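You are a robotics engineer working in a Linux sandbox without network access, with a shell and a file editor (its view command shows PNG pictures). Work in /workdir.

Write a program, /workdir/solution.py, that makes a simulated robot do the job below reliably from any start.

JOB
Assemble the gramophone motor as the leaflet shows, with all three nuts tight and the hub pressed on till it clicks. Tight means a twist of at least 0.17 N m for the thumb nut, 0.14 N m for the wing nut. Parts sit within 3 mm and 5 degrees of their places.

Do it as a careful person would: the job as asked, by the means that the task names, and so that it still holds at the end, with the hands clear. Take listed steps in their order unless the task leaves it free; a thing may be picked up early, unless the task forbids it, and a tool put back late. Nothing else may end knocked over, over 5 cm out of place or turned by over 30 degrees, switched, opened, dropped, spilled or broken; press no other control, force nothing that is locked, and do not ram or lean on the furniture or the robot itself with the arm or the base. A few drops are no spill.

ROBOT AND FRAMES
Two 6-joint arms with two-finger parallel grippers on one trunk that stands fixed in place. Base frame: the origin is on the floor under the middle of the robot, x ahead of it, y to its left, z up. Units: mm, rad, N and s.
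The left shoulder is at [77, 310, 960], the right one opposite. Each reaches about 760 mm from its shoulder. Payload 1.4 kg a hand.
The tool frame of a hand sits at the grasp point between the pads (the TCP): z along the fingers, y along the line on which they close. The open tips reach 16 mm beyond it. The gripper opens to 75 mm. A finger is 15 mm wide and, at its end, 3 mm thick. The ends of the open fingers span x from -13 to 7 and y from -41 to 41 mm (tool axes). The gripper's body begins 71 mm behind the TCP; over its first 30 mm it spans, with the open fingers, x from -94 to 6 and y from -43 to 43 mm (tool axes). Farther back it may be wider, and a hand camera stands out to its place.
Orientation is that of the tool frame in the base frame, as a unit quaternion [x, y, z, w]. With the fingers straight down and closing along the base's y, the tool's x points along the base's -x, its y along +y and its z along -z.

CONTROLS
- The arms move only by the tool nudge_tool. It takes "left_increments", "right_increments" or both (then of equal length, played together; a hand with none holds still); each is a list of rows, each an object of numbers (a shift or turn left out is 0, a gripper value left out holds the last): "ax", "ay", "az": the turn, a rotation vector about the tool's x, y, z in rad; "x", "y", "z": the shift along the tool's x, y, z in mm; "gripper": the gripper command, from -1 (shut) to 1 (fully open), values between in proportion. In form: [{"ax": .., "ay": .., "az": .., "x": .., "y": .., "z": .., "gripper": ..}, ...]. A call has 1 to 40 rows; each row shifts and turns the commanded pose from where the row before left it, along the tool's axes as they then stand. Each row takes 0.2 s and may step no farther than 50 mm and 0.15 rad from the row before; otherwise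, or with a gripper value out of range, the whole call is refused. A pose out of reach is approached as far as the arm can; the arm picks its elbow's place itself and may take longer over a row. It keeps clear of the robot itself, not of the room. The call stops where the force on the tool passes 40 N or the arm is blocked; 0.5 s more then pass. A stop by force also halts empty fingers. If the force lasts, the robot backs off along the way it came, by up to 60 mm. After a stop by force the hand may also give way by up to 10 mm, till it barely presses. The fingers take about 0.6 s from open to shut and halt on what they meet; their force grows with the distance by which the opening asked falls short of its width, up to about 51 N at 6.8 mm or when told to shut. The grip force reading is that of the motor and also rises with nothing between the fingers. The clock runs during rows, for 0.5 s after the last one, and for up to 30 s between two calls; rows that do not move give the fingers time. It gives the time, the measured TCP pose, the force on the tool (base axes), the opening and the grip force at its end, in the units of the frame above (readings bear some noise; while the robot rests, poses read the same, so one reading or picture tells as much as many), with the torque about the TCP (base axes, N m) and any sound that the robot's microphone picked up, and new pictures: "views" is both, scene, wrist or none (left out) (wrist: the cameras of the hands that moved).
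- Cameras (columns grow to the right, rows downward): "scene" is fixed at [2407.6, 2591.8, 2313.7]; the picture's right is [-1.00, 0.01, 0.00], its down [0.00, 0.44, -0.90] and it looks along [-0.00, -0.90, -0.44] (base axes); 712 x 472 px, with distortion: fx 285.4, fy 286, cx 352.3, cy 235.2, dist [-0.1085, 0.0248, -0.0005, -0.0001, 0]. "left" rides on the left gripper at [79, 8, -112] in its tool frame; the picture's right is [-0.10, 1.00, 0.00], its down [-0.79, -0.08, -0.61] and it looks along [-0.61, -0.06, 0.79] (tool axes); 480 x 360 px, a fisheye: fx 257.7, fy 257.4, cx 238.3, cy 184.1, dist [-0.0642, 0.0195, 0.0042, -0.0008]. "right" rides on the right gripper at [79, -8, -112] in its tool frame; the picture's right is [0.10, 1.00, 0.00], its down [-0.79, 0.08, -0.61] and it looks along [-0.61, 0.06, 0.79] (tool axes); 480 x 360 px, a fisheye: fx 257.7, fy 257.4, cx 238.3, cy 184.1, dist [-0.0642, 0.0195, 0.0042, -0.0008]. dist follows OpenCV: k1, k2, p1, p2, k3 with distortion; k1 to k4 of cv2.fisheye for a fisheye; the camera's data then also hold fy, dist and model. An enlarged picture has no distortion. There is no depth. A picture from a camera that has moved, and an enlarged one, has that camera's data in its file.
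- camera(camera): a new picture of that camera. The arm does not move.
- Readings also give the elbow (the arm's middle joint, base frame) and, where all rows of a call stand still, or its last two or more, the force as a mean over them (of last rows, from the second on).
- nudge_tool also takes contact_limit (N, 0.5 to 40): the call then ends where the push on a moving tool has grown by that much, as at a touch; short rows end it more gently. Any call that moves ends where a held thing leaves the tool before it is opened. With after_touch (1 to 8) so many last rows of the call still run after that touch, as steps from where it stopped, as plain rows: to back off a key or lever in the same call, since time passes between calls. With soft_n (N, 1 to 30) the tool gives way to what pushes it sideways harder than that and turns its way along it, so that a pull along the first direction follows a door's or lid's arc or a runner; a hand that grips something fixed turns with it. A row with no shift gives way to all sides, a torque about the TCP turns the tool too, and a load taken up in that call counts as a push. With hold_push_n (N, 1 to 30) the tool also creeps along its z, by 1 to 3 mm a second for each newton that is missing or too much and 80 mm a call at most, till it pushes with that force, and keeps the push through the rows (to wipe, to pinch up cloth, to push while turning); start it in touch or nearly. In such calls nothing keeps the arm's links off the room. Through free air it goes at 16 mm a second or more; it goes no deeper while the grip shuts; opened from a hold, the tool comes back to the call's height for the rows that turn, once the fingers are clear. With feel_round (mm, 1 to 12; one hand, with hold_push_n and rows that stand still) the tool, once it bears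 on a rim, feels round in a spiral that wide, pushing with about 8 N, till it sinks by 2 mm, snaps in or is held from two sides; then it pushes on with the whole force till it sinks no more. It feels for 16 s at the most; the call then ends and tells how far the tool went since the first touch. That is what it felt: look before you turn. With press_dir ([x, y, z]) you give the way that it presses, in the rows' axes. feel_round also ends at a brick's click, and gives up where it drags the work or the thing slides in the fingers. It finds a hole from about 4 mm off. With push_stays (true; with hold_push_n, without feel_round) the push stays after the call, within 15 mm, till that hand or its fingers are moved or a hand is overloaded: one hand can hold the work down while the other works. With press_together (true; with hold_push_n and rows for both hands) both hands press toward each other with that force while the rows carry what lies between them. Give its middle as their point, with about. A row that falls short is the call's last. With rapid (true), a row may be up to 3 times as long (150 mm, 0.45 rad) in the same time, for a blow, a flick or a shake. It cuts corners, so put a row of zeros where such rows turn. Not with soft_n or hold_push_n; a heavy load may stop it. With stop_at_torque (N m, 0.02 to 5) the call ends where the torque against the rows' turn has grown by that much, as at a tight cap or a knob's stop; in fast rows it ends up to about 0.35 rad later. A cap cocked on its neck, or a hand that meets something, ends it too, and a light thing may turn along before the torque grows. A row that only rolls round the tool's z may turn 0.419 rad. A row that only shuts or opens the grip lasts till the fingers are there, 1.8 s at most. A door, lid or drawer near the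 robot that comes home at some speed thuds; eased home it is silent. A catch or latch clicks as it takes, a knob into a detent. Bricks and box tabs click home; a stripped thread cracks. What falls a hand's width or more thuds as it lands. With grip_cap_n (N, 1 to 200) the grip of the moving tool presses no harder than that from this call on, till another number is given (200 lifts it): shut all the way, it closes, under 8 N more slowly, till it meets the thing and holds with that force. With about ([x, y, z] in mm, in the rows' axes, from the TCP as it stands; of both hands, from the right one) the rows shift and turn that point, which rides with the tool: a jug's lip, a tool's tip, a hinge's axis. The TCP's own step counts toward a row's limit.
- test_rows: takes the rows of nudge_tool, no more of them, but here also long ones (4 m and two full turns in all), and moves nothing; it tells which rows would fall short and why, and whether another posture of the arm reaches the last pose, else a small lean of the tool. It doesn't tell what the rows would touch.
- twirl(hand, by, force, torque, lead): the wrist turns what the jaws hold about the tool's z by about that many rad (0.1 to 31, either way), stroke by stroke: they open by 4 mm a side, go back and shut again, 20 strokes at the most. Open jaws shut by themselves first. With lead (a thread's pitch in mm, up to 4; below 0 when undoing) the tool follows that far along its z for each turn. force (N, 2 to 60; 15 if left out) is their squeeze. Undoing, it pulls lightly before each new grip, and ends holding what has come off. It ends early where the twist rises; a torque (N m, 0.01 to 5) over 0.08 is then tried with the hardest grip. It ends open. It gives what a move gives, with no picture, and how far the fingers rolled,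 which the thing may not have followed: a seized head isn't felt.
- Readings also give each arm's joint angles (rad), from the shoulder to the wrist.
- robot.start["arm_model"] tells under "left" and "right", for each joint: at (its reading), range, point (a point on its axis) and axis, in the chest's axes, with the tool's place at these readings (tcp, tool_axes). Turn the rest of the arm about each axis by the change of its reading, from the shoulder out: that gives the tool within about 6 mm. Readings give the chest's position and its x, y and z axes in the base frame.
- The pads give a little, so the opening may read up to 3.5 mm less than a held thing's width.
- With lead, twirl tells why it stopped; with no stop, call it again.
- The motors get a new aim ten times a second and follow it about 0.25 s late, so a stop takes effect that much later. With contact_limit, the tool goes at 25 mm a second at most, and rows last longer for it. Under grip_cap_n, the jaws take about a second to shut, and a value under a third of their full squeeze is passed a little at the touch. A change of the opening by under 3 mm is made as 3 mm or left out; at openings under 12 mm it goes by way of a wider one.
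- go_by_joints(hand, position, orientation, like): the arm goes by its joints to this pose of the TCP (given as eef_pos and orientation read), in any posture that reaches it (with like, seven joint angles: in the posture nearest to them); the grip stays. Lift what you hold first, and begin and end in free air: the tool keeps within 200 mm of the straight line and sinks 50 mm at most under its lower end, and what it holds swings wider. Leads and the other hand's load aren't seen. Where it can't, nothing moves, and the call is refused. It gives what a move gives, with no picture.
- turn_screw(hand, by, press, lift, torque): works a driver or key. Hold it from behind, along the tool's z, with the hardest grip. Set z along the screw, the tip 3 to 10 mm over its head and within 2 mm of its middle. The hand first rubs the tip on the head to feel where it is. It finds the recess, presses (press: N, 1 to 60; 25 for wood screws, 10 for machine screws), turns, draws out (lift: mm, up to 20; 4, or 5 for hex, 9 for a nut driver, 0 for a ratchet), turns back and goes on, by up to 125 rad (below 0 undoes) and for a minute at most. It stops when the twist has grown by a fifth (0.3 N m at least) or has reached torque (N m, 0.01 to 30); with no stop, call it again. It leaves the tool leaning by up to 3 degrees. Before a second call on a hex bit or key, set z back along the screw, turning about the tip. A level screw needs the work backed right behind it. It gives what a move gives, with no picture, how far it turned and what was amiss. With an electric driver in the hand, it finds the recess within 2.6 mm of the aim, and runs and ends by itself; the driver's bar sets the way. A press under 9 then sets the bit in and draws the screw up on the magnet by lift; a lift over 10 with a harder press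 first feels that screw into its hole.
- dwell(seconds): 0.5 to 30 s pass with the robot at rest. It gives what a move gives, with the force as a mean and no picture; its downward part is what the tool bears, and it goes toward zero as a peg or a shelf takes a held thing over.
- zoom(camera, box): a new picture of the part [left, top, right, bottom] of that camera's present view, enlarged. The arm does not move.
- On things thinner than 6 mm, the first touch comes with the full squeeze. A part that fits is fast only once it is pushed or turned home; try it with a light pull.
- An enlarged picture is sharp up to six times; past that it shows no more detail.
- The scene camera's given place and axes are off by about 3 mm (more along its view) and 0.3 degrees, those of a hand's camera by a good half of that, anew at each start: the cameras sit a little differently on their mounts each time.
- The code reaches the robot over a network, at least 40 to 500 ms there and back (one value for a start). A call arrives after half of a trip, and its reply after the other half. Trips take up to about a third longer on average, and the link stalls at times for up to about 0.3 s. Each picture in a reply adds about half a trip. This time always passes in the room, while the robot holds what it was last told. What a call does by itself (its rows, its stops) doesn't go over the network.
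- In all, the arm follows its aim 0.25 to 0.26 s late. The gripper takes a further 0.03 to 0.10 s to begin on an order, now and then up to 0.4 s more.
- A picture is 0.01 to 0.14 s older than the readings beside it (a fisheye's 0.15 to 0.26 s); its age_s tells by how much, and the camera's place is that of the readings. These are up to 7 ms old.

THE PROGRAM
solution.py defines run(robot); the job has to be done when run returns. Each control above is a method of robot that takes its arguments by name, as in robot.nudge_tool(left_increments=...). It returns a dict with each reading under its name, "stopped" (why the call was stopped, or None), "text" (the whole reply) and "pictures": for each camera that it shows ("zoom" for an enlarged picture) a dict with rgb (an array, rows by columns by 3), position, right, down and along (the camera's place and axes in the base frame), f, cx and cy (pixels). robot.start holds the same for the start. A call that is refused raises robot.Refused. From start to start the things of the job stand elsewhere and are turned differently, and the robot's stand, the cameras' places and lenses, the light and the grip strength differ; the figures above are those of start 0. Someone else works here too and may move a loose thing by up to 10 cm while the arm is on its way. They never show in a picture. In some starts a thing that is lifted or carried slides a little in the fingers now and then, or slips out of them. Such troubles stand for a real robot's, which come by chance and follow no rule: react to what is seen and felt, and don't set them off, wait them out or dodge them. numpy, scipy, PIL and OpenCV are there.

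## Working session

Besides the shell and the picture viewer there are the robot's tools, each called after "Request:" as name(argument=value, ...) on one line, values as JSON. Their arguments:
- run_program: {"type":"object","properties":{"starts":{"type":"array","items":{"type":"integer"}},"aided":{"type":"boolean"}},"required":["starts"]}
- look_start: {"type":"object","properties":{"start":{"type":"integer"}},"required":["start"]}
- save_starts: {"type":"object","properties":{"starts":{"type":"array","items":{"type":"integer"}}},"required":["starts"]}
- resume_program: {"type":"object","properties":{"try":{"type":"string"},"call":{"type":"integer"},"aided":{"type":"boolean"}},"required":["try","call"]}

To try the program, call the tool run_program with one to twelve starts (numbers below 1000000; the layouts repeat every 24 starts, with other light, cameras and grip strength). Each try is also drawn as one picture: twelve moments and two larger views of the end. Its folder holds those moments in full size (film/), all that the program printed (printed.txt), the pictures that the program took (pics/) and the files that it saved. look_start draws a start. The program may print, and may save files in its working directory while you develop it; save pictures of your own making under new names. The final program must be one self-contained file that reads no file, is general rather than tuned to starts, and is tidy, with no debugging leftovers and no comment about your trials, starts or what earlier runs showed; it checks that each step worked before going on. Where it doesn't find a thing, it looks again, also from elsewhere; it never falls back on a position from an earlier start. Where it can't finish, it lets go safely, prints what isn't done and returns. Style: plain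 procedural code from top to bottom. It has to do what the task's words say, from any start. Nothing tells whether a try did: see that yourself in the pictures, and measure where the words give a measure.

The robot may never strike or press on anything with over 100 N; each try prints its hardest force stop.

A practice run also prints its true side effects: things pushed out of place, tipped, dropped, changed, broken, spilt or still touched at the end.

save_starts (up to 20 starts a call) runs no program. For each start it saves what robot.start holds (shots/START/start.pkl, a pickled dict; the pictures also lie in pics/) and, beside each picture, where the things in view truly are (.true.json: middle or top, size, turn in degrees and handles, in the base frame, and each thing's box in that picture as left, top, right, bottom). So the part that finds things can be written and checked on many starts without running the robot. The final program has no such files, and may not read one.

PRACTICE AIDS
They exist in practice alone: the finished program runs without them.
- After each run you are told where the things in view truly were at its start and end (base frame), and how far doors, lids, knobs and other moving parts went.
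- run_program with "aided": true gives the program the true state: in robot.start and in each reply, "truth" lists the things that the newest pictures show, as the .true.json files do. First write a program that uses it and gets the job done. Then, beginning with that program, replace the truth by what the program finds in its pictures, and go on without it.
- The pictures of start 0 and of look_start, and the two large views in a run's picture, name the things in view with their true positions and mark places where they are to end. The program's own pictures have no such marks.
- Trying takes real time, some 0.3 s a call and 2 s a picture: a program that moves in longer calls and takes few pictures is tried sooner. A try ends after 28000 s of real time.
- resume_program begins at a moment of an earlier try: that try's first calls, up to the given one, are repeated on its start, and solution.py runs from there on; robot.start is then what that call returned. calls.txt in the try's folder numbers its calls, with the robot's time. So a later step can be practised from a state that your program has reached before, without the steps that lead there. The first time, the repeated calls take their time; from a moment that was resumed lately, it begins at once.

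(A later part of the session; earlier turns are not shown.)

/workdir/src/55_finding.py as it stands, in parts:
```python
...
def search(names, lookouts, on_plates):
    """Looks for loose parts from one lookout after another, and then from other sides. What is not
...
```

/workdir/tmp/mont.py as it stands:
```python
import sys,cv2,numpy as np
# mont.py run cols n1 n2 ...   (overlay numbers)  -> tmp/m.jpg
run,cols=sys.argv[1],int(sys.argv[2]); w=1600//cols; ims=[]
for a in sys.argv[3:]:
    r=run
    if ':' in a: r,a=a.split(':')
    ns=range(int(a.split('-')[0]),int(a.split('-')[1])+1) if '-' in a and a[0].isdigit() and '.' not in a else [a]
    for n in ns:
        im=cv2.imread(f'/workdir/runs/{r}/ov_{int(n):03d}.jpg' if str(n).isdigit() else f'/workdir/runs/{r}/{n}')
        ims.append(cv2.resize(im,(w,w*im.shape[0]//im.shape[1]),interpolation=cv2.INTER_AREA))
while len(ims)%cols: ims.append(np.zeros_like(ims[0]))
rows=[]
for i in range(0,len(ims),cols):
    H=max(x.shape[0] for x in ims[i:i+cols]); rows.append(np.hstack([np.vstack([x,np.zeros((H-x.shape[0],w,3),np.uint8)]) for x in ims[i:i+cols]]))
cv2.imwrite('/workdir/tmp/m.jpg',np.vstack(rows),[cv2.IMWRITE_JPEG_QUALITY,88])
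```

```bash
cd /workdir && python3 tmp/sum.py 038 | sed 's/.*| bridge@/bridge@/' | cut -c1-520; python3 tmp/sum.py 038 | grep -A1 start77 | tail -1 | cut -c130-520
```

```text
038_start72 c1128 t2924 r7539 
bridge@259 l(20,20)+w h0.5 | Lthumb@315 l(10,10)+ h5.9 h-1.0 | Rthumb@368 r(5,5)+ h5.2 h0.1 | pawl@412 l(5,5)S r(15,15)+ h-0.9 | ratche@438 l(41,40)x l(40,40)+ h0.4 |  l(35,-55)+ hNone FIND l(11,-20)S FINDx NONE FIND !! SKIPPED wing nut not found: wing nut | hub@1128 l(36,35)+ h-1.7 |  !! The motor is assembled. 
038_start76 c645 t1058 r4478 
bridge@368 l(40,40)----+ h1.1 | Lthumb@422 r(15,15)+ h6.2 h0.6 | Rthumb@476 r(5,5)+ h5.3 h0.5 | pawl@498 r(5,5)+ h-0.7 | ratche@543 l(30,30)+www+ h0.3 | wing n@618 l(-24,65)+ h8.5 h0.3 | hub@645 r(30,30)+ h-0.8 |  !! The motor is assembled. 
038_start77 c687 t1246 r4657 
bridge@415 l(30,30)-+ww h0.9 | Lthumb@483 l(14,15) SLIP FIND l(14,15)+ h4.7 h0.1 | Rthumb@537 r(5,5)+ h5.5 h-0.3 | pawl@560 r(5,5)+ h-1.7 | ratche@583 l(20,20)+ h0.3 | wing n@659 r(50,-40)x r(50,-40)+ h8.4 h0.6 | hub@687 l(36,35)+ h-1.2 |  !! The motor is assembled. 
038_start78 c589 t1188 r4439 
bridge@289 l(15,15)+ h0.5 | Lthumb@344 l(-6,25)x l(14,-10)+ h7.8 h-0.2 | Rthumb@424 r(10,10)---+ h5.6 h0.1 | pawl@461 l(-13,50)S l(15,15)+ h-1.0 | ratche@483 l(35,35)+ h1.0 | wing n@564 l(44,-45)-+ h7.4 h0.6 | hub@589 l(20,20)+ h-2.1 |  !! The motor is assembled. 
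038_start79 c697 t1343 r4812 
bridge@313 l(20,20)+w h0.1 | Lthumb@400 l(9,10)-----+ h6.2 h0.6 | Rthumb@453 r(5,5)+ h2.8 h-0.5 | pawl@560 r(-9,50)Sx NONE l(24,35)Sx NONE NONE RAKE l(-6,55)Sx r(0,0)S r(-35,40)S l(40,-35)S l(15,15)+ h-1.1 | ratche@585 l(41,40)+ h0.9 | wing n@661 r(44,-45)+ h8.9 h1.1 | hub@697 l(35,35)-+ h-1.1 |  !! The motor is assembled. 
038_start80 c686 t1248 r5231 
bridge@316 l(25,25)+ h0.9 | Lthumb@383 l(50,-35)S l(-35,55)+ h7.6 h0.0 |  r(10,10)----+ h5.7 !! SKIPPED right thumb nut the right thumb nut does not come tight | pawl@559 l(20,20)--+ h-0.9 | ratche@582 l(15,15)+ h-0.2 | wing n@653 l(45,-45)x l(45,-45)+ h8.1 h2.3 | hub@686 l(36,35)-+ h0.1 |  !! The motor is assembled. 
038_start81 c571 t991 r4041 
bridge@286 l(25,25)-+ h-0.6 | Lthumb@349 l(10,10)x r(-3,25)x r(-1,30)+ h5.4 h0.3 | Rthumb@404 r(5,5)+ h5.8 h0.5 | pawl@426 r(20,20)+ h-0.7 | ratche@466 NONE NONE RAKE l(30,30)+w h0.2 | wing n@536 l(45,-45)x l(45,-45)+ h8.6 h-0.5 | hub@571 l(34,35)-+ h-1.8 |  !! The motor is assembled. 
038_start82 c596 t1066 r4263 
bridge@285 l(25,25)+ h0.5 | Lthumb@341 r(25,25)+ h5.7 h0.2 | Rthumb@395 r(10,10)+ h6.2 h0.4 | pawl@423 r(15,15)-+ h-2.3 | ratche@463 l(20,20)--+ h0.5 | wing n@569 r(12,12)S l(45,-45)--+ h8.5 h0.6 | hub@596 l(35,35)+ h-1.6 |  !! The motor is assembled. 
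038_start83 c648 t1355 r4904 
bridge@269 l(10,10)+w h0.4 | Lthumb@322 l(5,5)+ h6.6 h-0.8 | Rthumb@388 r(8,-5)x r(10,10)x r(10,10)x r(18,-45)+ h6.7 h0.5 | pawl@414 l(0,0)+ h-0.5 | ratche@446 l(10,10)-+ h0.1 | wing n@623 l(-30,60)--------+ hNone FIND l(21,18)Sx r(41,40)S l(45,-45)+ h7.9 h0.5 | hub@648 l(27,25)+ h-2.3 |  !! The motor is assembled. 
038_start84 c768 t1534 r5456 
bridge@379 l(30,30)+ h0.5 | Lthumb@434 r(15,15)+ h5.9 h-0.4 | Rthumb@492 r(5,5)+ h5.7 h0.3 | pawl@557 r(15,10)+www----+ h-0.4 | ratche@588 l(20,20) FINDx l(20,20)+ h-0.9 | wing n@677 l(13,12)S l(45,-45)+ h8.1 h0.7 | hub@768 l(45,45) FINDx l(41,40)--+ h-1.0 |  !! The motor is assembled. 
038_start86 c590 t1132 r4455 
bridge@298 l(20,20)+www h0.5 | Lthumb@376 l(9,10)----+ h6.0 h-0.1 | Rthumb@432 r(15,15)+ h6.0 h-0.3 | pawl@468 l(11,10)-+ h0.4 | ratche@492 l(40,40)+ h0.9 | wing n@564 l(45,-45)x l(45,-45)+ h8.1 h0.4 | hub@590 l(40,40)+ h-1.3 |  !! The motor is assembled. 
038_start93 c631 t1230 r4524 
bridge@249 l(25,25)+ h1.0 | Lthumb@327 r(25,25)--+ h6.1 h-0.2 | Rthumb@381 r(5,5)+ h5.7 h0.6 | pawl@484 r(-5,-5)Sx r(-4,-5)S l(20,20)+ h-0.5 r(14,15)----+ h-0.6 | ratche@512 l(15,15)+ww h-0.4 | wing n@604 r(-1,-1)S r(54,-40)Sx r(41,-50)+ h0.9 h1.2 | hub@631 l(39,40)+ h-1.2 |  !! The motor is assembled. 
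rake@301 r(25,25) SLIP FIND NONE NONE RAKE NONE NONE RAKE NONE NONE RAKE r(59,-21)S FINDx NONE NONE RAKE NONE NONE RAKE NONE NONE RAKE r(0,2)Sx NONE NONE RAKE NONE NONE RAKE r(31,31)Sx r(51,37)Sx NONE NONE RAKE r(40,36)Sx r(41,36)S r(-34,50)x r(39,-55)S r(25,25)-+ h0.1 | Lpilla@333 r(25,25)x r(25,25)x r(25,25)+w h0.7 | Rpilla@378 r(0,0) FINDx r(10,10)--+www h-1.2 | bridge@415 l(30,30)-+ww
```

```bash
cd /workdir && grep -n "checkpoint ratchet" runs/038_start72/printed.txt; awk '/checkpoint ratchet/{f=1} f' runs/038_start72/printed.txt | grep -v "steer\|travel" | head -40 | cut -c1-215 | sed 's/ t=[0-9]* r=[0-9\/]*//'
```

```text
395:[438 t=866 r=3225/2736] checkpoint ratchet
[438] checkpoint ratchet
[438] PLAN wing nut left cost 5.6 leans 35 -55 from [-127.54   70.18    8.12] to SEAT
[440]   ov140 identify left ['wing nut'] [-127.54   70.18    8.12] -> True (wing nut merit 0.49 score 0.60 [-124.4   70.7    7.4] head 77 tilt 91 TRUE [-125.   71.    8.] d [-1.  0.  1.] yaw -109.0
[442]   ov141 refit left wing nut score 0.59/509 moved [ 0.4  1.   0.1 -0.3  1.1 -0.9] [-124.    71.7    7.5] head -107 tilt 90 TRUE [-125.   71.    8.] d [-1. -1.  1.] yaw -109.0 tilt 90
[447]   took wing nut True gap 40.5 grip force 51.6
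[449]   ov142 held wing nut True score 0.59 moved [ 0.9 -0.1  0.4  0.2 -0.  -0.2] gap 40.5 [  6.2  41.3 133.3] head 43 tilt 1 TRUE [  8.  40. 134.] d [ 2. -1.  1.] yaw 133.0 tilt 1
[450]   ov143 bed_offset left score 0.65/596 moved [-1.4 -0.3  1.7  0.1  0.1 -0. ] 
[453]   ov144 bed_offset left score 0.68/539 moved [-0.3  0.3 -0.   0.1  0.1  0.1] 
[458]   touch_down True goal [-12.79  41.52 117.53]
[459]   lowered, height -0.7
[463]   ov145 bed_offset left score 0.66/894 moved [-1.7  0.3  1.   0.1  0.4  0.1] 
[464]   ov146 HEIGHT wing nut None score 0.04 [  1.   49.5 104.9] head 42 tilt 0 TRUE [  8.  32. 106.] d [  7. -17.   1.] yaw 132.0 tilt 12
[464] FIND wing nut [ 0. 50. 94.]
[466] ov147 spots [(86, -52), (-48, 116), (62, 114), (-46, -134), (-18, 188), (200, 204)]
[467]   ov148 identify left ['wing nut'] [-48. 116.   0.] -> False (wing nut merit 0.09 score 0.12 [-51.3 104.3  18.2] head -87 tilt 88 TRUE [  8.  32. 106.] d [ 59. -72.  88.] yaw 132.0 tilt 12)
[468]   ov149 identify left ['wing nut'] [ 62. 114.   0.] -> True (wing nut merit 0.23 score 0.39 [ 42.  109.1  21.3] head 154 tilt 120 TRUE [  8.  32. 106.] d [-34. -77.  85.] yaw 132.0 tilt 12)
[469]   ov150 identify left ['wing nut'] [ -46. -134.    0.] -> False (wing nut merit -0.41 score 0.34 [-49.8 -86.   22. ] head -58 tilt 90 TRUE [  8.  32. 106.] d [ 58. 118.  84.] yaw 132.0 tilt 1
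[470]   ov151 identify left ['wing nut'] [-18. 188.   0.] -> True (wing nut merit 0.19 score 0.24 [ -7.8 180.3  13.2] head -16 tilt 80 TRUE [  8.  32. 106.] d [  16. -148.   93.] yaw 132.0 tilt 12)
[471]   ov152 identify left ['wing nut'] [200. 204.   0.] -> False 
[475]   ov153 identify left ['wing nut'] [ 41.96 109.08  21.31] -> True (wing nut merit 0.20 score 0.22 [ 38.9 111.3  22.2] head 178 tilt 90 TRUE [  8.  32. 106.] d [-31. -79.  84.] yaw 132.0 tilt 
[478]   ov154 identify left ['wing nut'] [ -7.76 180.33  13.19] -> False 
[480] ov155 spots [(154, 138), (-48, 118), (-12, 188), (62, 116)]
[481]   ov156 identify left ['wing nut'] [154. 138.   0.] -> False (wing nut merit 0.05 score 0.19 [140.1 122.8  11.2] head -172 tilt 55 TRUE [  8.  32. 106.] d [-132.  -91.   95.] yaw 132.0 tilt 1
[482]   ov157 identify left ['wing nut'] [-48. 118.   0.] -> False (wing nut merit 0.10 score 0.10 [-61.7  98.8  11.8] head -178 tilt 0 TRUE [  8.  32. 106.] d [ 70. -67.  94.] yaw 132.0 tilt 12)
[483]   ov158 identify left ['wing nut'] [-12. 188.   0.] -> False (wing nut merit 0.13 score 0.20 [-20.3 180.9  24.1] head -15 tilt 81 TRUE [  8.  32. 106.] d [  28. -149.   82.] yaw 132.0 tilt 12
[484]   ov159 identify left ['wing nut'] [ 62. 116.   0.] -> False 
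[486] ov160 spots [(-52, 114), (52, 112), (-18, 188), (60, 86), (-50, -134)]
[487]   ov161 identify left ['wing nut'] [60. 86.  0.] -> False (wing nut merit 0.02 score 0.28 [ 37.4 114.7  21.5] head -120 tilt 71 TRUE unseen)
[488]   ov162 identify left ['wing nut'] [ -50. -134.    0.] -> False 
[491] ov163 spots [(122, 128), (2, -158), (-48, -118), (-48, 128), (-14, 188), (20, -118)]
[492]   ov164 identify right ['wing nut'] [122. 128.   0.] -> False (wing nut merit -0.03 score 0.14 [108.2 116.8   6.6] head 41 tilt 92 TRUE [  8.  32. 106.] d [-100.  -85.   99.] yaw 132.0 tilt 
[493]   ov165 identify right ['wing nut'] [   2. -158.    0.] -> False 
[494]   ov166 identify right ['wing nut'] [ -48. -118.    0.] -> False 
[495]   ov167 identify right ['wing nut'] [  20. -118.    0.] -> False 
[497] ov168 spots [(0, -162), (34, -150), (-46, -124), (-46, 122), (132, -154)]
[498]   ov169 identify right ['wing nut'] [   0. -162.    0.] -> False 
[499]   ov170 identify right ['wing nut'] [  34. -150.    0.] -> False 
[500]   ov171 identify right ['wing nut'] [ 132. -154.    0.] -> False 
[502] ov172 spots [(-48, -122), (0, -158), (40, -126), (-48, 124)]
[503]   ov173 identify right ['wing nut'] [  40. -126.    0.] -> False 
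```

```bash
cd /workdir && tmp/f 038_start72 448 464 170; echo; tmp/f 038_start93 545 568 170 | grep -v "swing"; python3 tmp/mont.py 038_start72 3 142 144 145 146 038_start83:183 038_start83:184
```

```text
[448 t=908] travel left miss [-5.7 8.9 -3.7 0.2 -0.1 2.6] gap 40.5 weight 0.1
[449 t=908] ov142 held wing nut True score 0.59 moved [0.9 -0.1 0.4 0.2 -0. -0.2] gap 40.5 [6.2 41.3 133.3] head 43 tilt 1 TRUE [8. 40. 134.] d [2. -1. 1.] yaw 133.0 tilt
[450 t=908] ov143 bed_offset left score 0.65/596 moved [-1.4 -0.3 1.7 0.1 0.1 -0. ] 
[451 t=912] steer drop 0.0 miss [-1.3 0.6 2.7 -0.5 -0.2 0.6] z 141.8 slack 0.4 Fz -0.4
[452 t=913] steer drop 0.0 miss [-0.3 1.2 -4.8 0.1 0.5 0.1] z 142.4 slack 4.3 Fz 0.1
[453 t=913] ov144 bed_offset left score 0.68/539 moved [-0.3 0.3 -0. 0.1 0.1 0.1] 
[454 t=914] steer drop 6.0 miss [-0.7 -0.4 5.2 0.2 0.3 -0.1] z 137.2 slack 5.0 Fz 0.5
[455 t=916] steer drop 6.0 miss [0.2 1.2 4.5 0.3 0.4 0. ] z 132.6 slack 6.5 Fz 1.1
[456 t=916] steer drop 1.6 miss [0.2 -0.3 2.5 -0.1 -0. -0. ] z 130.1 slack 5.5 Fz -0.1
[457 t=918] steer drop 4.6 miss [0.5 0.5 4.3 0.2 0.1 0.1] z 125.9 slack 14.6 Fz 2.1
[458 t=920] steer drop 0.0 miss [-1.1 -0.8 0.6 -0.1 -0.1 -0.2] z 125.3 slack 22.6 Fz 3.1
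[458 t=920] touch_down True goal [-12.79 41.52 117.53]
[459 t=922] lowered, height -0.7
[463 t=927] ov145 bed_offset left score 0.66/894 moved [-1.7 0.3 1. 0.1 0.4 0.1] 
[464 t=927] ov146 HEIGHT wing nut None score 0.04 [1. 49.5 104.9] head 42 tilt 0 TRUE [8. 32. 106.] d [7. -17. 1.] yaw 132.0 tilt 12
[464 t=927] FIND wing nut [0. 50. 94.]

[545 t=1059] steer drop 6.0 miss [-0.4 -0.9 3.4 -0.1 -0.2 -0.5] z 134.8 slack 0.4 Fz 1.2
[546 t=1060] steer drop 2.6 miss [0.1 0.9 4.9 0.3 -0.1 -0.1] z 129.9 slack -2.1 Fz 0.3
[547 t=1061] steer drop 0.3 miss [0.3 -0.4 -0.3 0.2 -0.1 -0.1] z 130.2 slack -1.5 Fz -0.6
[548 t=1063] steer drop 3.5 miss [0.8 -0. 6.5 0.2 -0.6 0.1] z 123.6 slack 4.9 Fz 0.3
[548 t=1063] touch_down True goal [-15.35 55.01 118.62]
[548 t=1063] lowered, height -1.0
[552 t=1067] ov159 bed_offset right score 0.72/1051 moved [-1.3 -1.1 1.5 0.2 -0.4 -0. ] 
[553 t=1067] ov160 HEIGHT wing nut 0.9 score 0.33 [0.9 49.9 105.4] head -29 tilt 1 TRUE [-4. 52. 115.] d [-5. 2. 10.] yaw -120.0 tilt 8
[553 t=1067] TURN wing nut left reach 104
[555 t=1077] travel left miss [3.1 0.1 -1.6 0. -0.1 0.1] gap 55.9 
[556 t=1077] ov161 bed_offset left score 0.67/1142 moved [-1.2 -0. 1.3 0.1 -0.7 -0. ] 
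[558 t=1080] ov162 refit left wing nut score 0.46/505 moved [-2.6 0.5 7.5 -1.3 -2.6 -0.2] [-2.9 50.3 114.2] head -30 tilt 4 TRUE [-4. 52. 115.] d [-1. 2. 1.] yaw -120.0 t
[561 t=1084] ov163 refit left wing nut score 0.40/453 moved [-3.6 -0.3 2.4 -2.3 1.5 -0.2] [-3.7 49.5 116.6] head -139 tilt 3 TRUE [0. 52. 119.] d [4. 2. 2.] yaw 131.0 til
[564 t=1092] ov164 refit left wing nut score 0.58/454 moved [-1.5 -0.6 -4.6 0. -0.3 3.1] [-1.6 49.2 112. ] head 44 tilt 0 TRUE [0. 50. 112.] d [2. 1. -0.] yaw -47.0 tilt 
[567 t=1099] ov165 refit left wing nut score 0.60/453 moved [-1.9 -0.8 -0.7 0. -0.4 0.5] [-1.9 49. 111.3] head -138 tilt 0 TRUE [0. 50. 111.] d [2. 1. -0.] yaw 131.0 tilt
```

View /workdir/tmp/m.jpg

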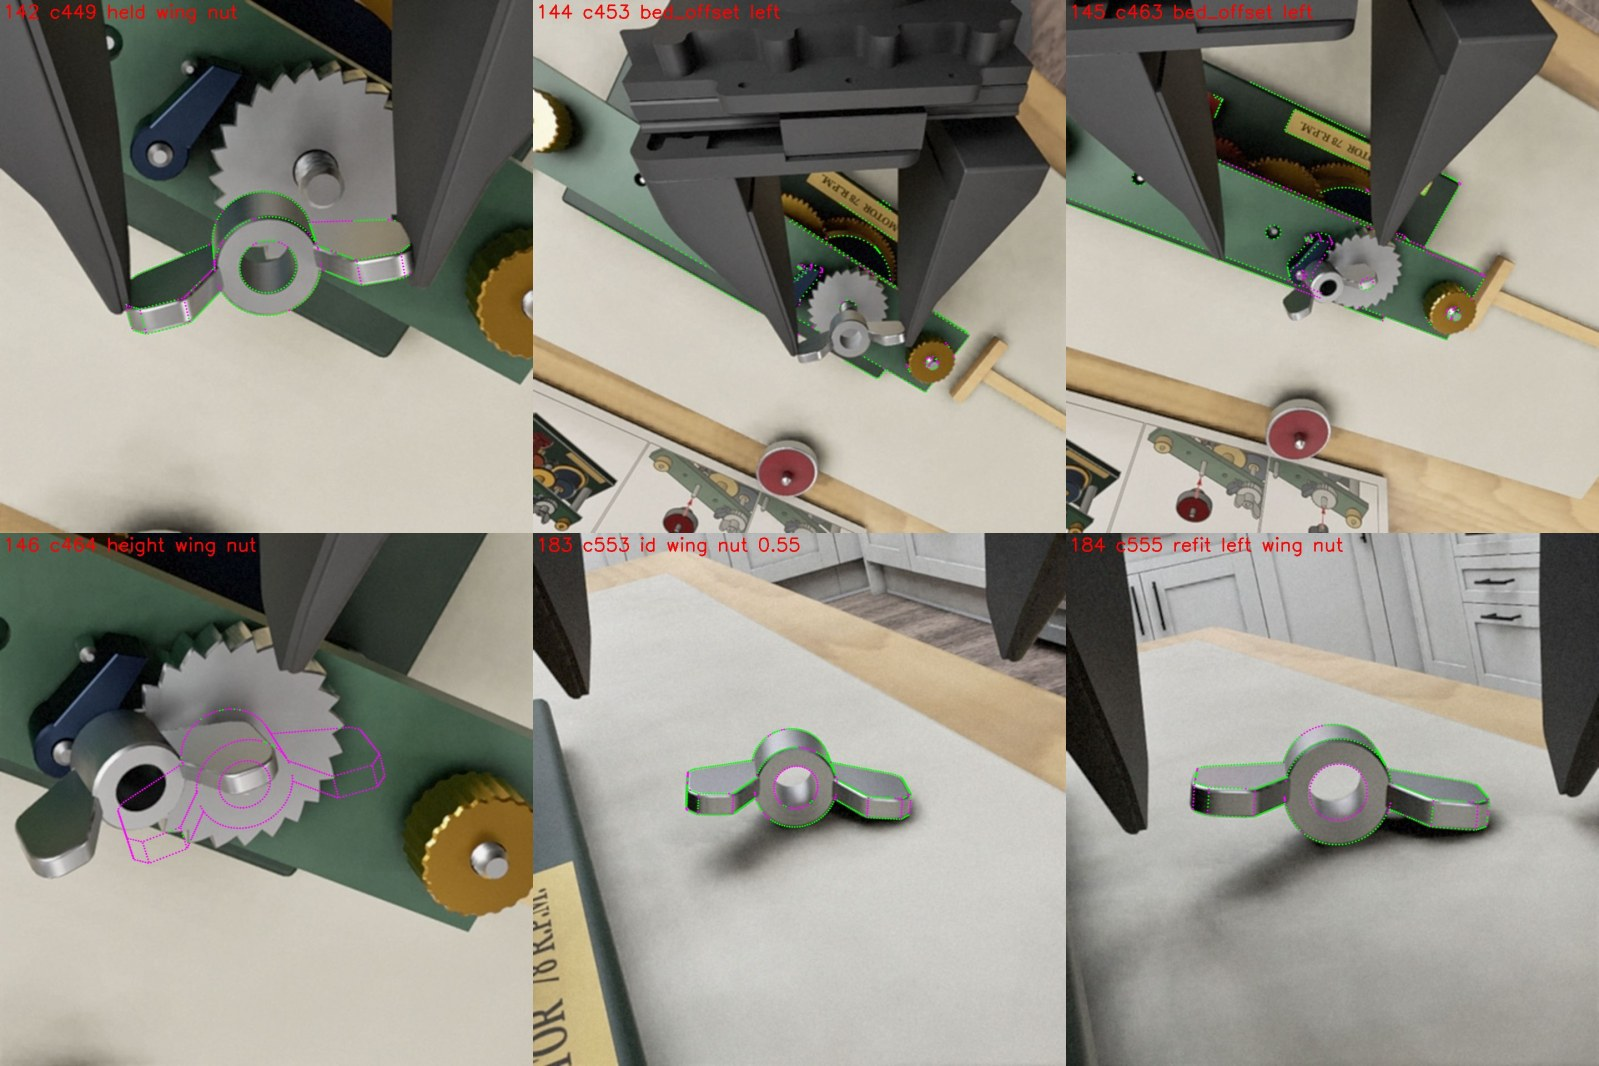

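```bash
cd /workdir && cat > tmp/wn.py <<'EOF'
import re,glob,sys,numpy as np
for f in sorted(sum([glob.glob(f'runs/{r}_start*/printed.txt') for r in sys.argv[1:]],[])):
    on=False; out=[]; z=None
    for l in open(f):
        if 'PLAN' in l:
            on='wing nut' in l and 'SEAT' in l
            if on: lean=re.search(r'(left|right) cost \S+ leans (\S+) (\S+)',l); out.append(f'[{lean[1][0]}{lean[3]}]')
        if not on: continue
        m=re.search(r'steer .* z (\S+) slack (\S+)',l)
        if m: z=float(m[1]); sl=float(m[2])
        m=re.search(r'touch_down (\w+) goal \[(.*)\]',l)
        if m: out.append(f"{'ON' if m[1]=='True' else 'x'}{z-float(m[2].split()[2]):.1f}/{sl:.0f}")
        m=re.search(r'held wing nut .* tilt (\d+) TRUE \[(.*?)\] d \[(.*?)\].*tilt (\d+)',l)
        if m: t=np.array(m[2].split(),float)-[0,50,104.5]; d=np.array(m[3].split(),float); out.append(('' if t[2]>20 else f"({t[0]:.0f},{t[1]:.0f},{t[2]:.0f}t{m[4]})")); last=d; pend=True
        m=re.search(r'bed_offset .* moved \[(.*?)\]',l)
        if m and out and len(out)>=2 and out[-1]=='' : b=np.array(m[1].split(),float)[:3]; out[-1]='err'+str((last+b).round(1)).replace('  ',' ').replace('[ ','[').replace(' ',',')
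        m=re.search(r'HEIGHT wing nut (\S+) .*TRUE \[(.*?)\].*tilt (\d+)',l)
        if m: t=np.array(m[2].split(),float)-[0,50,104.5]; out.append(f"H{m[1]}=({t[0]:.0f},{t[1]:.0f},{t[2]:.0f}t{m[3]})"); on=False
    print(f[5:16].replace('_start',' '),' '.join(out))
EOF
python3 tmp/wn.py 037 038
```

```text
037 49 [l-45] err[-0.4,0.1,1.,] x9.1/14 (-2,-2,12t1) ON7.7/12 H8.5=(0,0,8t0)
037 50 [r-45] [l-45] err[0.,-0.5,2.1] ON5.9/7 H7.6=(0,0,8t0)
037 51 [l-50] [l-45] err[0.3,-0.1,2.3] ON6.4/7 H7.7=(0,0,8t0)
037 54 [l-50] [l-50] [l-50] [l-50] (0,1,20t1) ON7.5/13 H7.5=(0,0,8t0)
037 55 [r-45] err[0.3,0.1,1.6] ON7.5/5 H7.8=(0,0,8t0)
037 56 [l-45] err[-0.3,-1.3,1.1] x8.9/14 (-2,-2,12t3) x11.7/7 (-1,-3,12t3) x10.7/8 (1,-1,12t3) x8.3/14 (-1,0,10t5) x11.8/7 (-1,-1,12t3) x10.5/4 (-2,-1,12t3) x10.0/8 (1,0,10t3) x11.7/8 (2,1,12t3) ON7.6/14 H7.4=(0,0,8t0)
037 57 [l-45] [l-45] err[-0.1,-0.1,1.6] x8.3/18 (-1,-2,12t2) x11.1/9 (-1,-2,12t2) ON7.2/13 H8.2=(0,0,8t0)
037 61 [l60] [l-45] err[-0.8,-0.4,3.2] ON6.3/4 H7.6=(0,0,8t0)
037 63 [l-45] [l-45] err[0.3,-0.8,1.5] ON7.4/8 H7.2=(0,0,8t0)
037 66 [l50] [l-50] [l10] err[-0.8,1.4,0.9] x9.7/6 (-2,2,12t0) x10.5/4 (1,1,12t1) ON7.7/-0 H7.6=(0,0,8t0)
037 68 [r-45] err[-0.5,0.9,1.7] ON6.9/17 H7.0=(0,0,8t0)
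037 69 [l-45] (0,5,18t2) x10.2/9 (1,-1,12t2) ON7.9/6 H5.3=(0,0,8t0)
038 72 [l-55] err[0.6,-1.3,2.7] ON7.8/23 HNone=(8,-18,2t12)
038 76 [l65] err[0.2,-0.5,-0.4] ON7.7/14 H8.5=(0,0,8t0)
038 77 [r-40] [r-40] err[-0.1,0.,,1.2] ON6.2/8 H8.4=(0,0,8t0)
038 78 [l-45] err[-0.4,-0.2,1.2] x8.1/14 (-1,-1,12t1) ON7.7/11 H7.4=(0,0,8t0)
038 79 [r-45] err[-0.1,0.,,0.5] ON7.3/7 H8.9=(0,0,8t0)
038 80 [l-45] [l-45] err[-0.2,-0.5,1.3] ON7.2/10 H8.1=(0,0,8t0)
038 81 [l-45] [l-45] err[-0.7,-1.4,2.3] ON6.3/7 H8.6=(0,0,8t0)
038 82 [l-45] err[0.3,-0.8,1.1] x8.8/14 (-1,-2,12t0) x10.0/14 (-1,-2,12t0) ON7.5/6 H8.5=(0,0,8t0)
038 83 [l60] err[0.2,0.2,-1.1] x8.2/21 (0,0,10t3) x12.3/13 (6,-5,12t2) x10.9/8 (0,-3,12t2) x10.7/9 (-2,1,12t2) x10.4/11 (-3,2,12t2) x10.1/11 (-3,3,12t2) x10.2/13 (-4,1,12t2) x10.2/12 (-2,0,12t2) ON0.8/-1 HNone=(-50,35,-80t90) [l-45] err[-0.3,-1.1,1.4] ON6.0/11 H7.9=(0,0,8t0)
038 84 [l-45] err[0.2,0.2,0.7] ON7.2/7 H8.1=(0,0,8t0)
038 86 [l-45] [l-45] err[-0.2,-0.6,2.,] ON6.8/10 H8.1=(0,0,8t0)
038 93 [r-50] err[-1.7,0.1,5.2] ON5.0/5 H0.9=(-4,2,10t8)
```

```bash
cd /workdir && tmp/f 038_start93 484 544 190 | grep -v "steer\|swing" | tail -32
```

```text
[495 t=907] travel left miss [0. -0.3 7.7 -0.3 -0.4 -0.2] gap 35.8 weight 1.9
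[496 t=907] ov145 held ratchet True score 0.50 moved [-0.2 0.1 -0.1 0. -0.1 -0. ] gap 35.8 [-0.7 49.6 115.7] head -75 tilt 0 TRUE [0. 50. 115.] d [1. 0. -1.] yaw -42.0 tilt 0
[497 t=907] ov146 bed_offset left score 0.69/641 moved [-1. -0.8 0.2 -0.6 -0.1 -0.2] 
[499 t=910] ov147 bed_offset left score 0.68/689 moved [0. 0.2 0.1 -0.1 -0. 0. ] 
[502 t=914] touch_down True goal [-1.77 52.25 103.14]
[505 t=920] wiggled z 110.2 slack 18.3
[507 t=921] STOPPED stopped in row 3 (left hand): the force on the tool passed its limit at 40 N (the readings are from after the stop)
[507 t=922] wiggled z 103.8 slack 1.5
[507 t=922] lowered, height 0.7
[511 t=926] ov148 bed_offset left score 0.69/1063 moved [0.1 0.9 0.7 -0.1 -0.1 0.1] 
[512 t=926] ov149 HEIGHT ratchet -0.4 score 0.50 [0.8 49.7 89.6] head -77 tilt 0 TRUE [0. 50. 90.] d [-1. 0. 0.] yaw -40.0 tilt 0
[512 t=926] checkpoint ratchet
[512 t=926] PLAN wing nut right cost 16.4 leans -1 -1 from [-177.88 -141.53 -4.47] to [-79.5 -219. 7.5] head 0 tilt 124 
[514 t=962] travel right miss [-2.7 0.9 -0.3 0.4 0.1 -0.3] gap 62.3 
[515 t=962] ov150 identify right ['wing nut'] [-177.88 -141.53 -4.47] -> True (wing nut merit 0.45 score 0.54 [-176.6 -141.8 -4.8] head 169 tilt 123 TRUE [-174. -142. -5.] d [3. -0. -0.] yaw
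[517 t=968] ov151 refit right wing nut score 0.49/299 moved [-0.1 -0.7 -0.4 -0.1 0.6 -0.9] [-176.8 -142.5 -5.3] head -12 tilt 122 TRUE [-174. -142. -5.] d [3. 0. 0.] yaw 82.0 tilt 122
[521 t=974] took wing nut True gap 40.7 grip force 52.7
[522 t=976] travel right miss [0.6 0.3 -1.2 0.3 0.4 -0.2] gap 40.7 weight 0.7
[523 t=976] ov152 held wing nut True score 0.61 moved [-0.6 -0.2 -0.5 -1.7 -0.1 -1.2] gap 40.7 [-79.3 -219.2 43.8] head 4 tilt 124 TRUE [-77. -218. 45.] d [2. 1. 1.] yaw 91.0 tilt 124
[528 t=984] PLAN wing nut right cost 12.3 leans 54 -40 from [-79.5 -219. 7.47] to [-79.5 -219. 10.5] head 120 tilt 0 
[529 t=1006] travel right miss [-2.9 1.5 -0.8 2.3 -7.2 0. ] gap 61.7 
[530 t=1006] ov153 identify right ['wing nut'] [-79.5 -219. 7.47] -> True (wing nut merit 0.34 score 0.48 [-65. -222.3 8.1] head 83 tilt 91 TRUE [-68. -223. 8.] d [-3. -1. -0.] yaw 90.0 tilt
[530 t=1006] took wing nut False gap 61.7 grip force 0.1
[530 t=1006] PLAN wing nut right cost 6.2 leans 41 -50 from [-65.04 -222.31 8.09] to SEAT
[531 t=1037] travel right miss [-0.7 1.7 0.9 0.6 -0.2 -0.3] gap 61.7 
[532 t=1037] ov154 identify right ['wing nut'] [-65.04 -222.31 8.09] -> True (wing nut merit 0.49 score 0.57 [-67.9 -223.4 8.3] head 89 tilt 90 TRUE [-68. -223. 8.] d [-0. 0. -0.] yaw 90.0 t
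[534 t=1041] ov155 refit right wing nut score 0.55/526 moved [-1.8 1.3 0.7 0.2 -0.2 0.6] [-69.8 -222.1 9. ] head 89 tilt 90 TRUE [-68. -223. 8.] d [2. -1. -1.] yaw 90.0 tilt 90
[539 t=1050] took wing nut True gap 40.6 grip force 52.6
[540 t=1055] travel right miss [-0. 1.2 1.9 0.2 -0.1 0.1] gap 40.6 weight 0.2
[541 t=1055] ov156 held wing nut True score 0.58 moved [-1.6 0.2 4.1 0.6 -2.8 0.6] gap 40.6 [1.9 47.8 123.6] head -30 tilt 3 TRUE [2. 49. 128.] d [0. 1. 4.] yaw -120.0 tilt 1
[542 t=1055] ov157 bed_offset right score 0.74/1198 moved [-1.7 -0.9 1.2 0.2 -0.2 0. ] 
[544 t=1058] ov158 bed_offset right score 0.73/1217 moved [0.1 -0. -0. -0. 0. -0. ] 
```

```bash
cd /workdir && awk '/checkpoint left thumb nut/{f=1} /SKIPPED/{f=0} f' runs/038_start80/printed.txt | grep -v "steer\|travel\|bed_offset" | cut -c1-200 | sed 's/ t=[0-9]* r=[0-9\/]*//; s/  */ /g; s/stopped in row/row/; s/; the commanded.*//' | awk 'NR<20 || /stop True|STOPPED|gap 0.0/' | head -50
```

```text
[383] checkpoint left thumb nut
[383] PLAN right thumb nut right cost 0.6 leans 10 10 from [ -35.99 -318.95 6.72] to SEAT
[386] ov126 identify right ['right thumb nut'] [ -35.99 -318.95 6.72] -> True (right thumb nut merit 0.66 score 0.66 [ -36.5 -317. 7.5] head 1 tilt 0 TRUE [ -35. -318. 7.
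[388] ov127 refit right right thumb nut score 0.53/252 moved [ 0.5 -0.1 1. -0. 1. 0.5] [ -36.1 -317.1 8.4] head 1 tilt 1 TRUE [ -35. -318. 7.] d [ 1. -1. -1.] yaw -115.
[391] took right thumb nut True gap 21.4 grip force 50.7
[393] ov128 held right thumb nut True score 0.55 moved [ 0.4 0.4 -0.3 0. 1.6 -0. ] gap 21.4 [ 4.8 -101. 128.3] head 30 tilt 1 TRUE [ 6. -101. 127.] d [ 1. 0. -1.] yaw -
[403] touch_down False goal [ -0.14 -100.4 107.24]
[404] ov131 held right thumb nut True score 0.61 moved [ 0. -0. 0. 0. 0. -0.] gap 21.4 [ 0.1 -99. 111.4] head 30 tilt 1 TRUE [ 1. -98. 110.] d [ 1. 1. -1.] yaw -83.0 tilt 3
[413] touch_down False goal [ -1.3 -102.12 107.42]
[414] ov133 held right thumb nut True score 0.62 moved [-0. -0. 0. 0. 0. -0.] gap 21.4 [ 0.3 -101.5 111.4] head 30 tilt 1 TRUE [ 1. -101. 110.] d [ 1. 1. -1.] yaw -83.0 t
[423] touch_down False goal [ -1.02 -100.9 107.41]
[424] ov135 held right thumb nut True score 0.62 moved [-0. 0. 0. 0. 0. -0.] gap 21.4 [ 0.6 -99.4 111.5] head 30 tilt 1 TRUE [ 2. -100. 110.] d [ 1. -1. -2.] yaw -83.0 tilt
[430] touch_down False goal [ -3.8 -101.99 107.52]
[431] ov137 held right thumb nut True score 0.62 moved [-0. 0. 0. 0. 0. -0.] gap 21.4 [ -3. -101.4 111.2] head 30 tilt 1 TRUE [ -2. -101. 110.] d [ 1. 0. -1.] yaw -83.0 t
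[435] touch_down True goal [ -2.13 -100.93 107.22]
[436] lowered, height -0.3
[441] ov140 HEIGHT right thumb nut 5.7 score 0.55 [ 0.1 -100. 98.6] head 30 tilt 0 TRUE [ 0. -100. 99.] d [-0. 0. 0.] yaw -83.0 tilt 0
[441] TURN right thumb nut right reach 104
[445] swing to 104 at 104 gap 32.4/32.5 grip 0.0 stop False miss [-4.8 -0.4 -0.1 0.1 0.1 0. ] Tz -0.03 Fz -0.4
```

```bash
cd /workdir; wc -l src/*.py; cat mk.sh; cat src/75_fastening.py
```

```text
   139 src/10_math.py
   193 src/20_solids.py
   192 src/25_things.py
   212 src/30_vision.py
   407 src/40_arm.py
    99 src/50_survey.py
   272 src/55_finding.py
   294 src/60_grips.py
   308 src/70_handling.py
    77 src/75_fastening.py
   104 src/80_job.py
    95 src/base0.py
   194 src/devhook.py
   149 src/eng0.py
    21 src/exp1.py
    31 src/exp10.py
    13 src/exp11.py
    18 src/exp12.py
    21 src/exp13.py
    36 src/exp14.py
    32 src/exp15.py
    41 src/exp16.py
    32 src/exp17.py
    52 src/exp18.py
    26 src/exp19.py
    28 src/exp2.py
    15 src/exp20.py
    22 src/exp21.py
    18 src/exp22.py
    28 src/exp3.py
    32 src/exp4.py
    21 src/exp5.py
    58 src/exp6.py
    28 src/exp7.py
    17 src/exp8.py
    20 src/exp9.py
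     1 src/first.py
     1 src/full.py
  3347 total
#!/bin/bash
# ./mk.sh            final build;  ./mk.sh expN [state.pkl]   dev build
cd /workdir
cat src/[1-8][0-9]_*.py > solution.py
if [ -n "$1" ]; then
  cat src/devhook.py >> solution.py
  if [ -n "$2" ]; then python3 -c "
import base64,zlib,sys
print('STATE=',repr(base64.b64encode(zlib.compress(open('$2','rb').read(),9)).decode()))" >> solution.py; fi
  cat src/$1.py >> solution.py
fi
python3 -m py_compile solution.py && wc -l solution.py


# ---------------------------------------------------------------- nuts and hub

TIPS_OVER_SEAT = {'left thumb nut': 5.5, 'right thumb nut': 5.5, 'wing nut': 9.0}


def plan_turning(name):
    """The hand that swings round a nut most freely, the tool's pose in the middle of the swing, and
    how far that reaches to either side."""
    tips, plans = job.things[name].seat[:3, 3] + TIPS_OVER_SEAT[name] * UP, []
    for hand in HANDS:
        for lean in np.array([12, 15, 20, 25]) * DEG:
            middle = pose(downward(bearing(hand, tips), lean), tips) @ shift(-2, 0, -TIP)
            for reach in np.array([104, 97, 90]) * DEG:
                poses = [turned(middle, rot(angle * UP), tips) for angle in np.linspace(-reach, reach, 9)]
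                room = min(room_in_joints(joints_for(hand, T)) for T in poses)
                plans.append(SimpleNamespace(worth=min(room, 0.1) + (reach - lean) / 10, hand=hand,
                                             middle=middle, axis=tips, reach=reach, angle=0.0))
    return max(plans, key=lambda plan: plan.worth)


def swing(plan, end, step, gap, **options):
    """Sets the fingers, then turns the hand about the nut's axis to an angle. Tells whether it stopped early."""
    angles = np.linspace(plan.angle, end, int(abs(end - plan.angle) / step) + 2)[1:]
    aims = [aim_for(plan.hand, plan.bed @ turned(plan.middle, rot(angle * UP), plan.axis)) for angle in angles]
    stopped = send(plan.hand, [job.aims[plan.hand]] + aims, gap, rapid=step > 0.15, **options)
    plan.angle = wrap(heading(tool_pose(plan.hand)) - heading(plan.bed @ plan.middle))
    return bool(stopped)


def facing_wings(plan, name):
    """Measures how far the wing nut has come. Gives the highest angle of the swing at which the
    fingers face the tips of its wings."""
    thing, highest = job.things[name], plan.reach + 6 * DEG
    before = thing.pose
    if refit(plan.hand, name, 2, turn=0.4):
        thing.pose = pose(p=np.r_[before[:2, 3], thing.pose[2, 3]]) @ spin(heading(thing.pose))
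    return min(plan.reach, highest - (highest - heading(thing.pose) + heading(plan.bed @ plan.middle)) % np.pi)


def screw_down(name):
    """Runs a nut down its thread stroke by stroke, and tightens it where it meets its seat.
    Gives the hand that did it."""
    thing, plan = job.things[name], plan_turning(name)
    hand, width = plan.hand, thing.grips[0].width
    wide, light = (width + 9, width - 3.2) if is_round(thing) else (width + 14, width - 2.2)
    travel(hand, shift(0, 0, 35) @ plan.middle, gap=wide)
    plan.bed = bed_offset(hand, plan.axis)
    thing.pose = plan.bed @ thing.pose
    glide(hand, [shift(0, 0, 20) @ plan.bed @ plan.middle, plan.bed @ plan.middle], stride=8)
    plan.bed = pose(p=0.7 * np.clip(miss_of(hand, plan.bed @ plan.middle)[:3], -2, 2) * UP) @ plan.bed
    met_seat = tight = False
    for _ in range(36):
        start = (0.6 if met_seat else plan.reach) if is_round(thing) else facing_wings(plan, name)
        swing(plan, start, 0.38, wide)
        start = plan.angle
        if met_seat:
            tight, met_seat = swing(plan, max(start - 1.2, -plan.reach), 0.06, 0, stop_at_torque=thing.tight), False
        else:
            met_seat = swing(plan, -plan.reach, 0.38, light, stop_at_torque=0.1)
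        thing.pose = thing.pose @ spin(plan.angle - start)
        if tight:
            break
    open_and_leave(hand, wide)
    if not tight:
        raise Stuck(f'the {name} does not come tight')
    return hand


def press_home():
    """Presses the held part down, harder and harder, till it is heard to click."""
    hand = job.held.hand
    T = tool_pose(hand)
    for push in (8, 13, 18, 23, 27, 31, 35):
        if job.clicked or send(hand, steps_between(job.aims[hand], aim_for(hand, T, push), 8)):
            break
```

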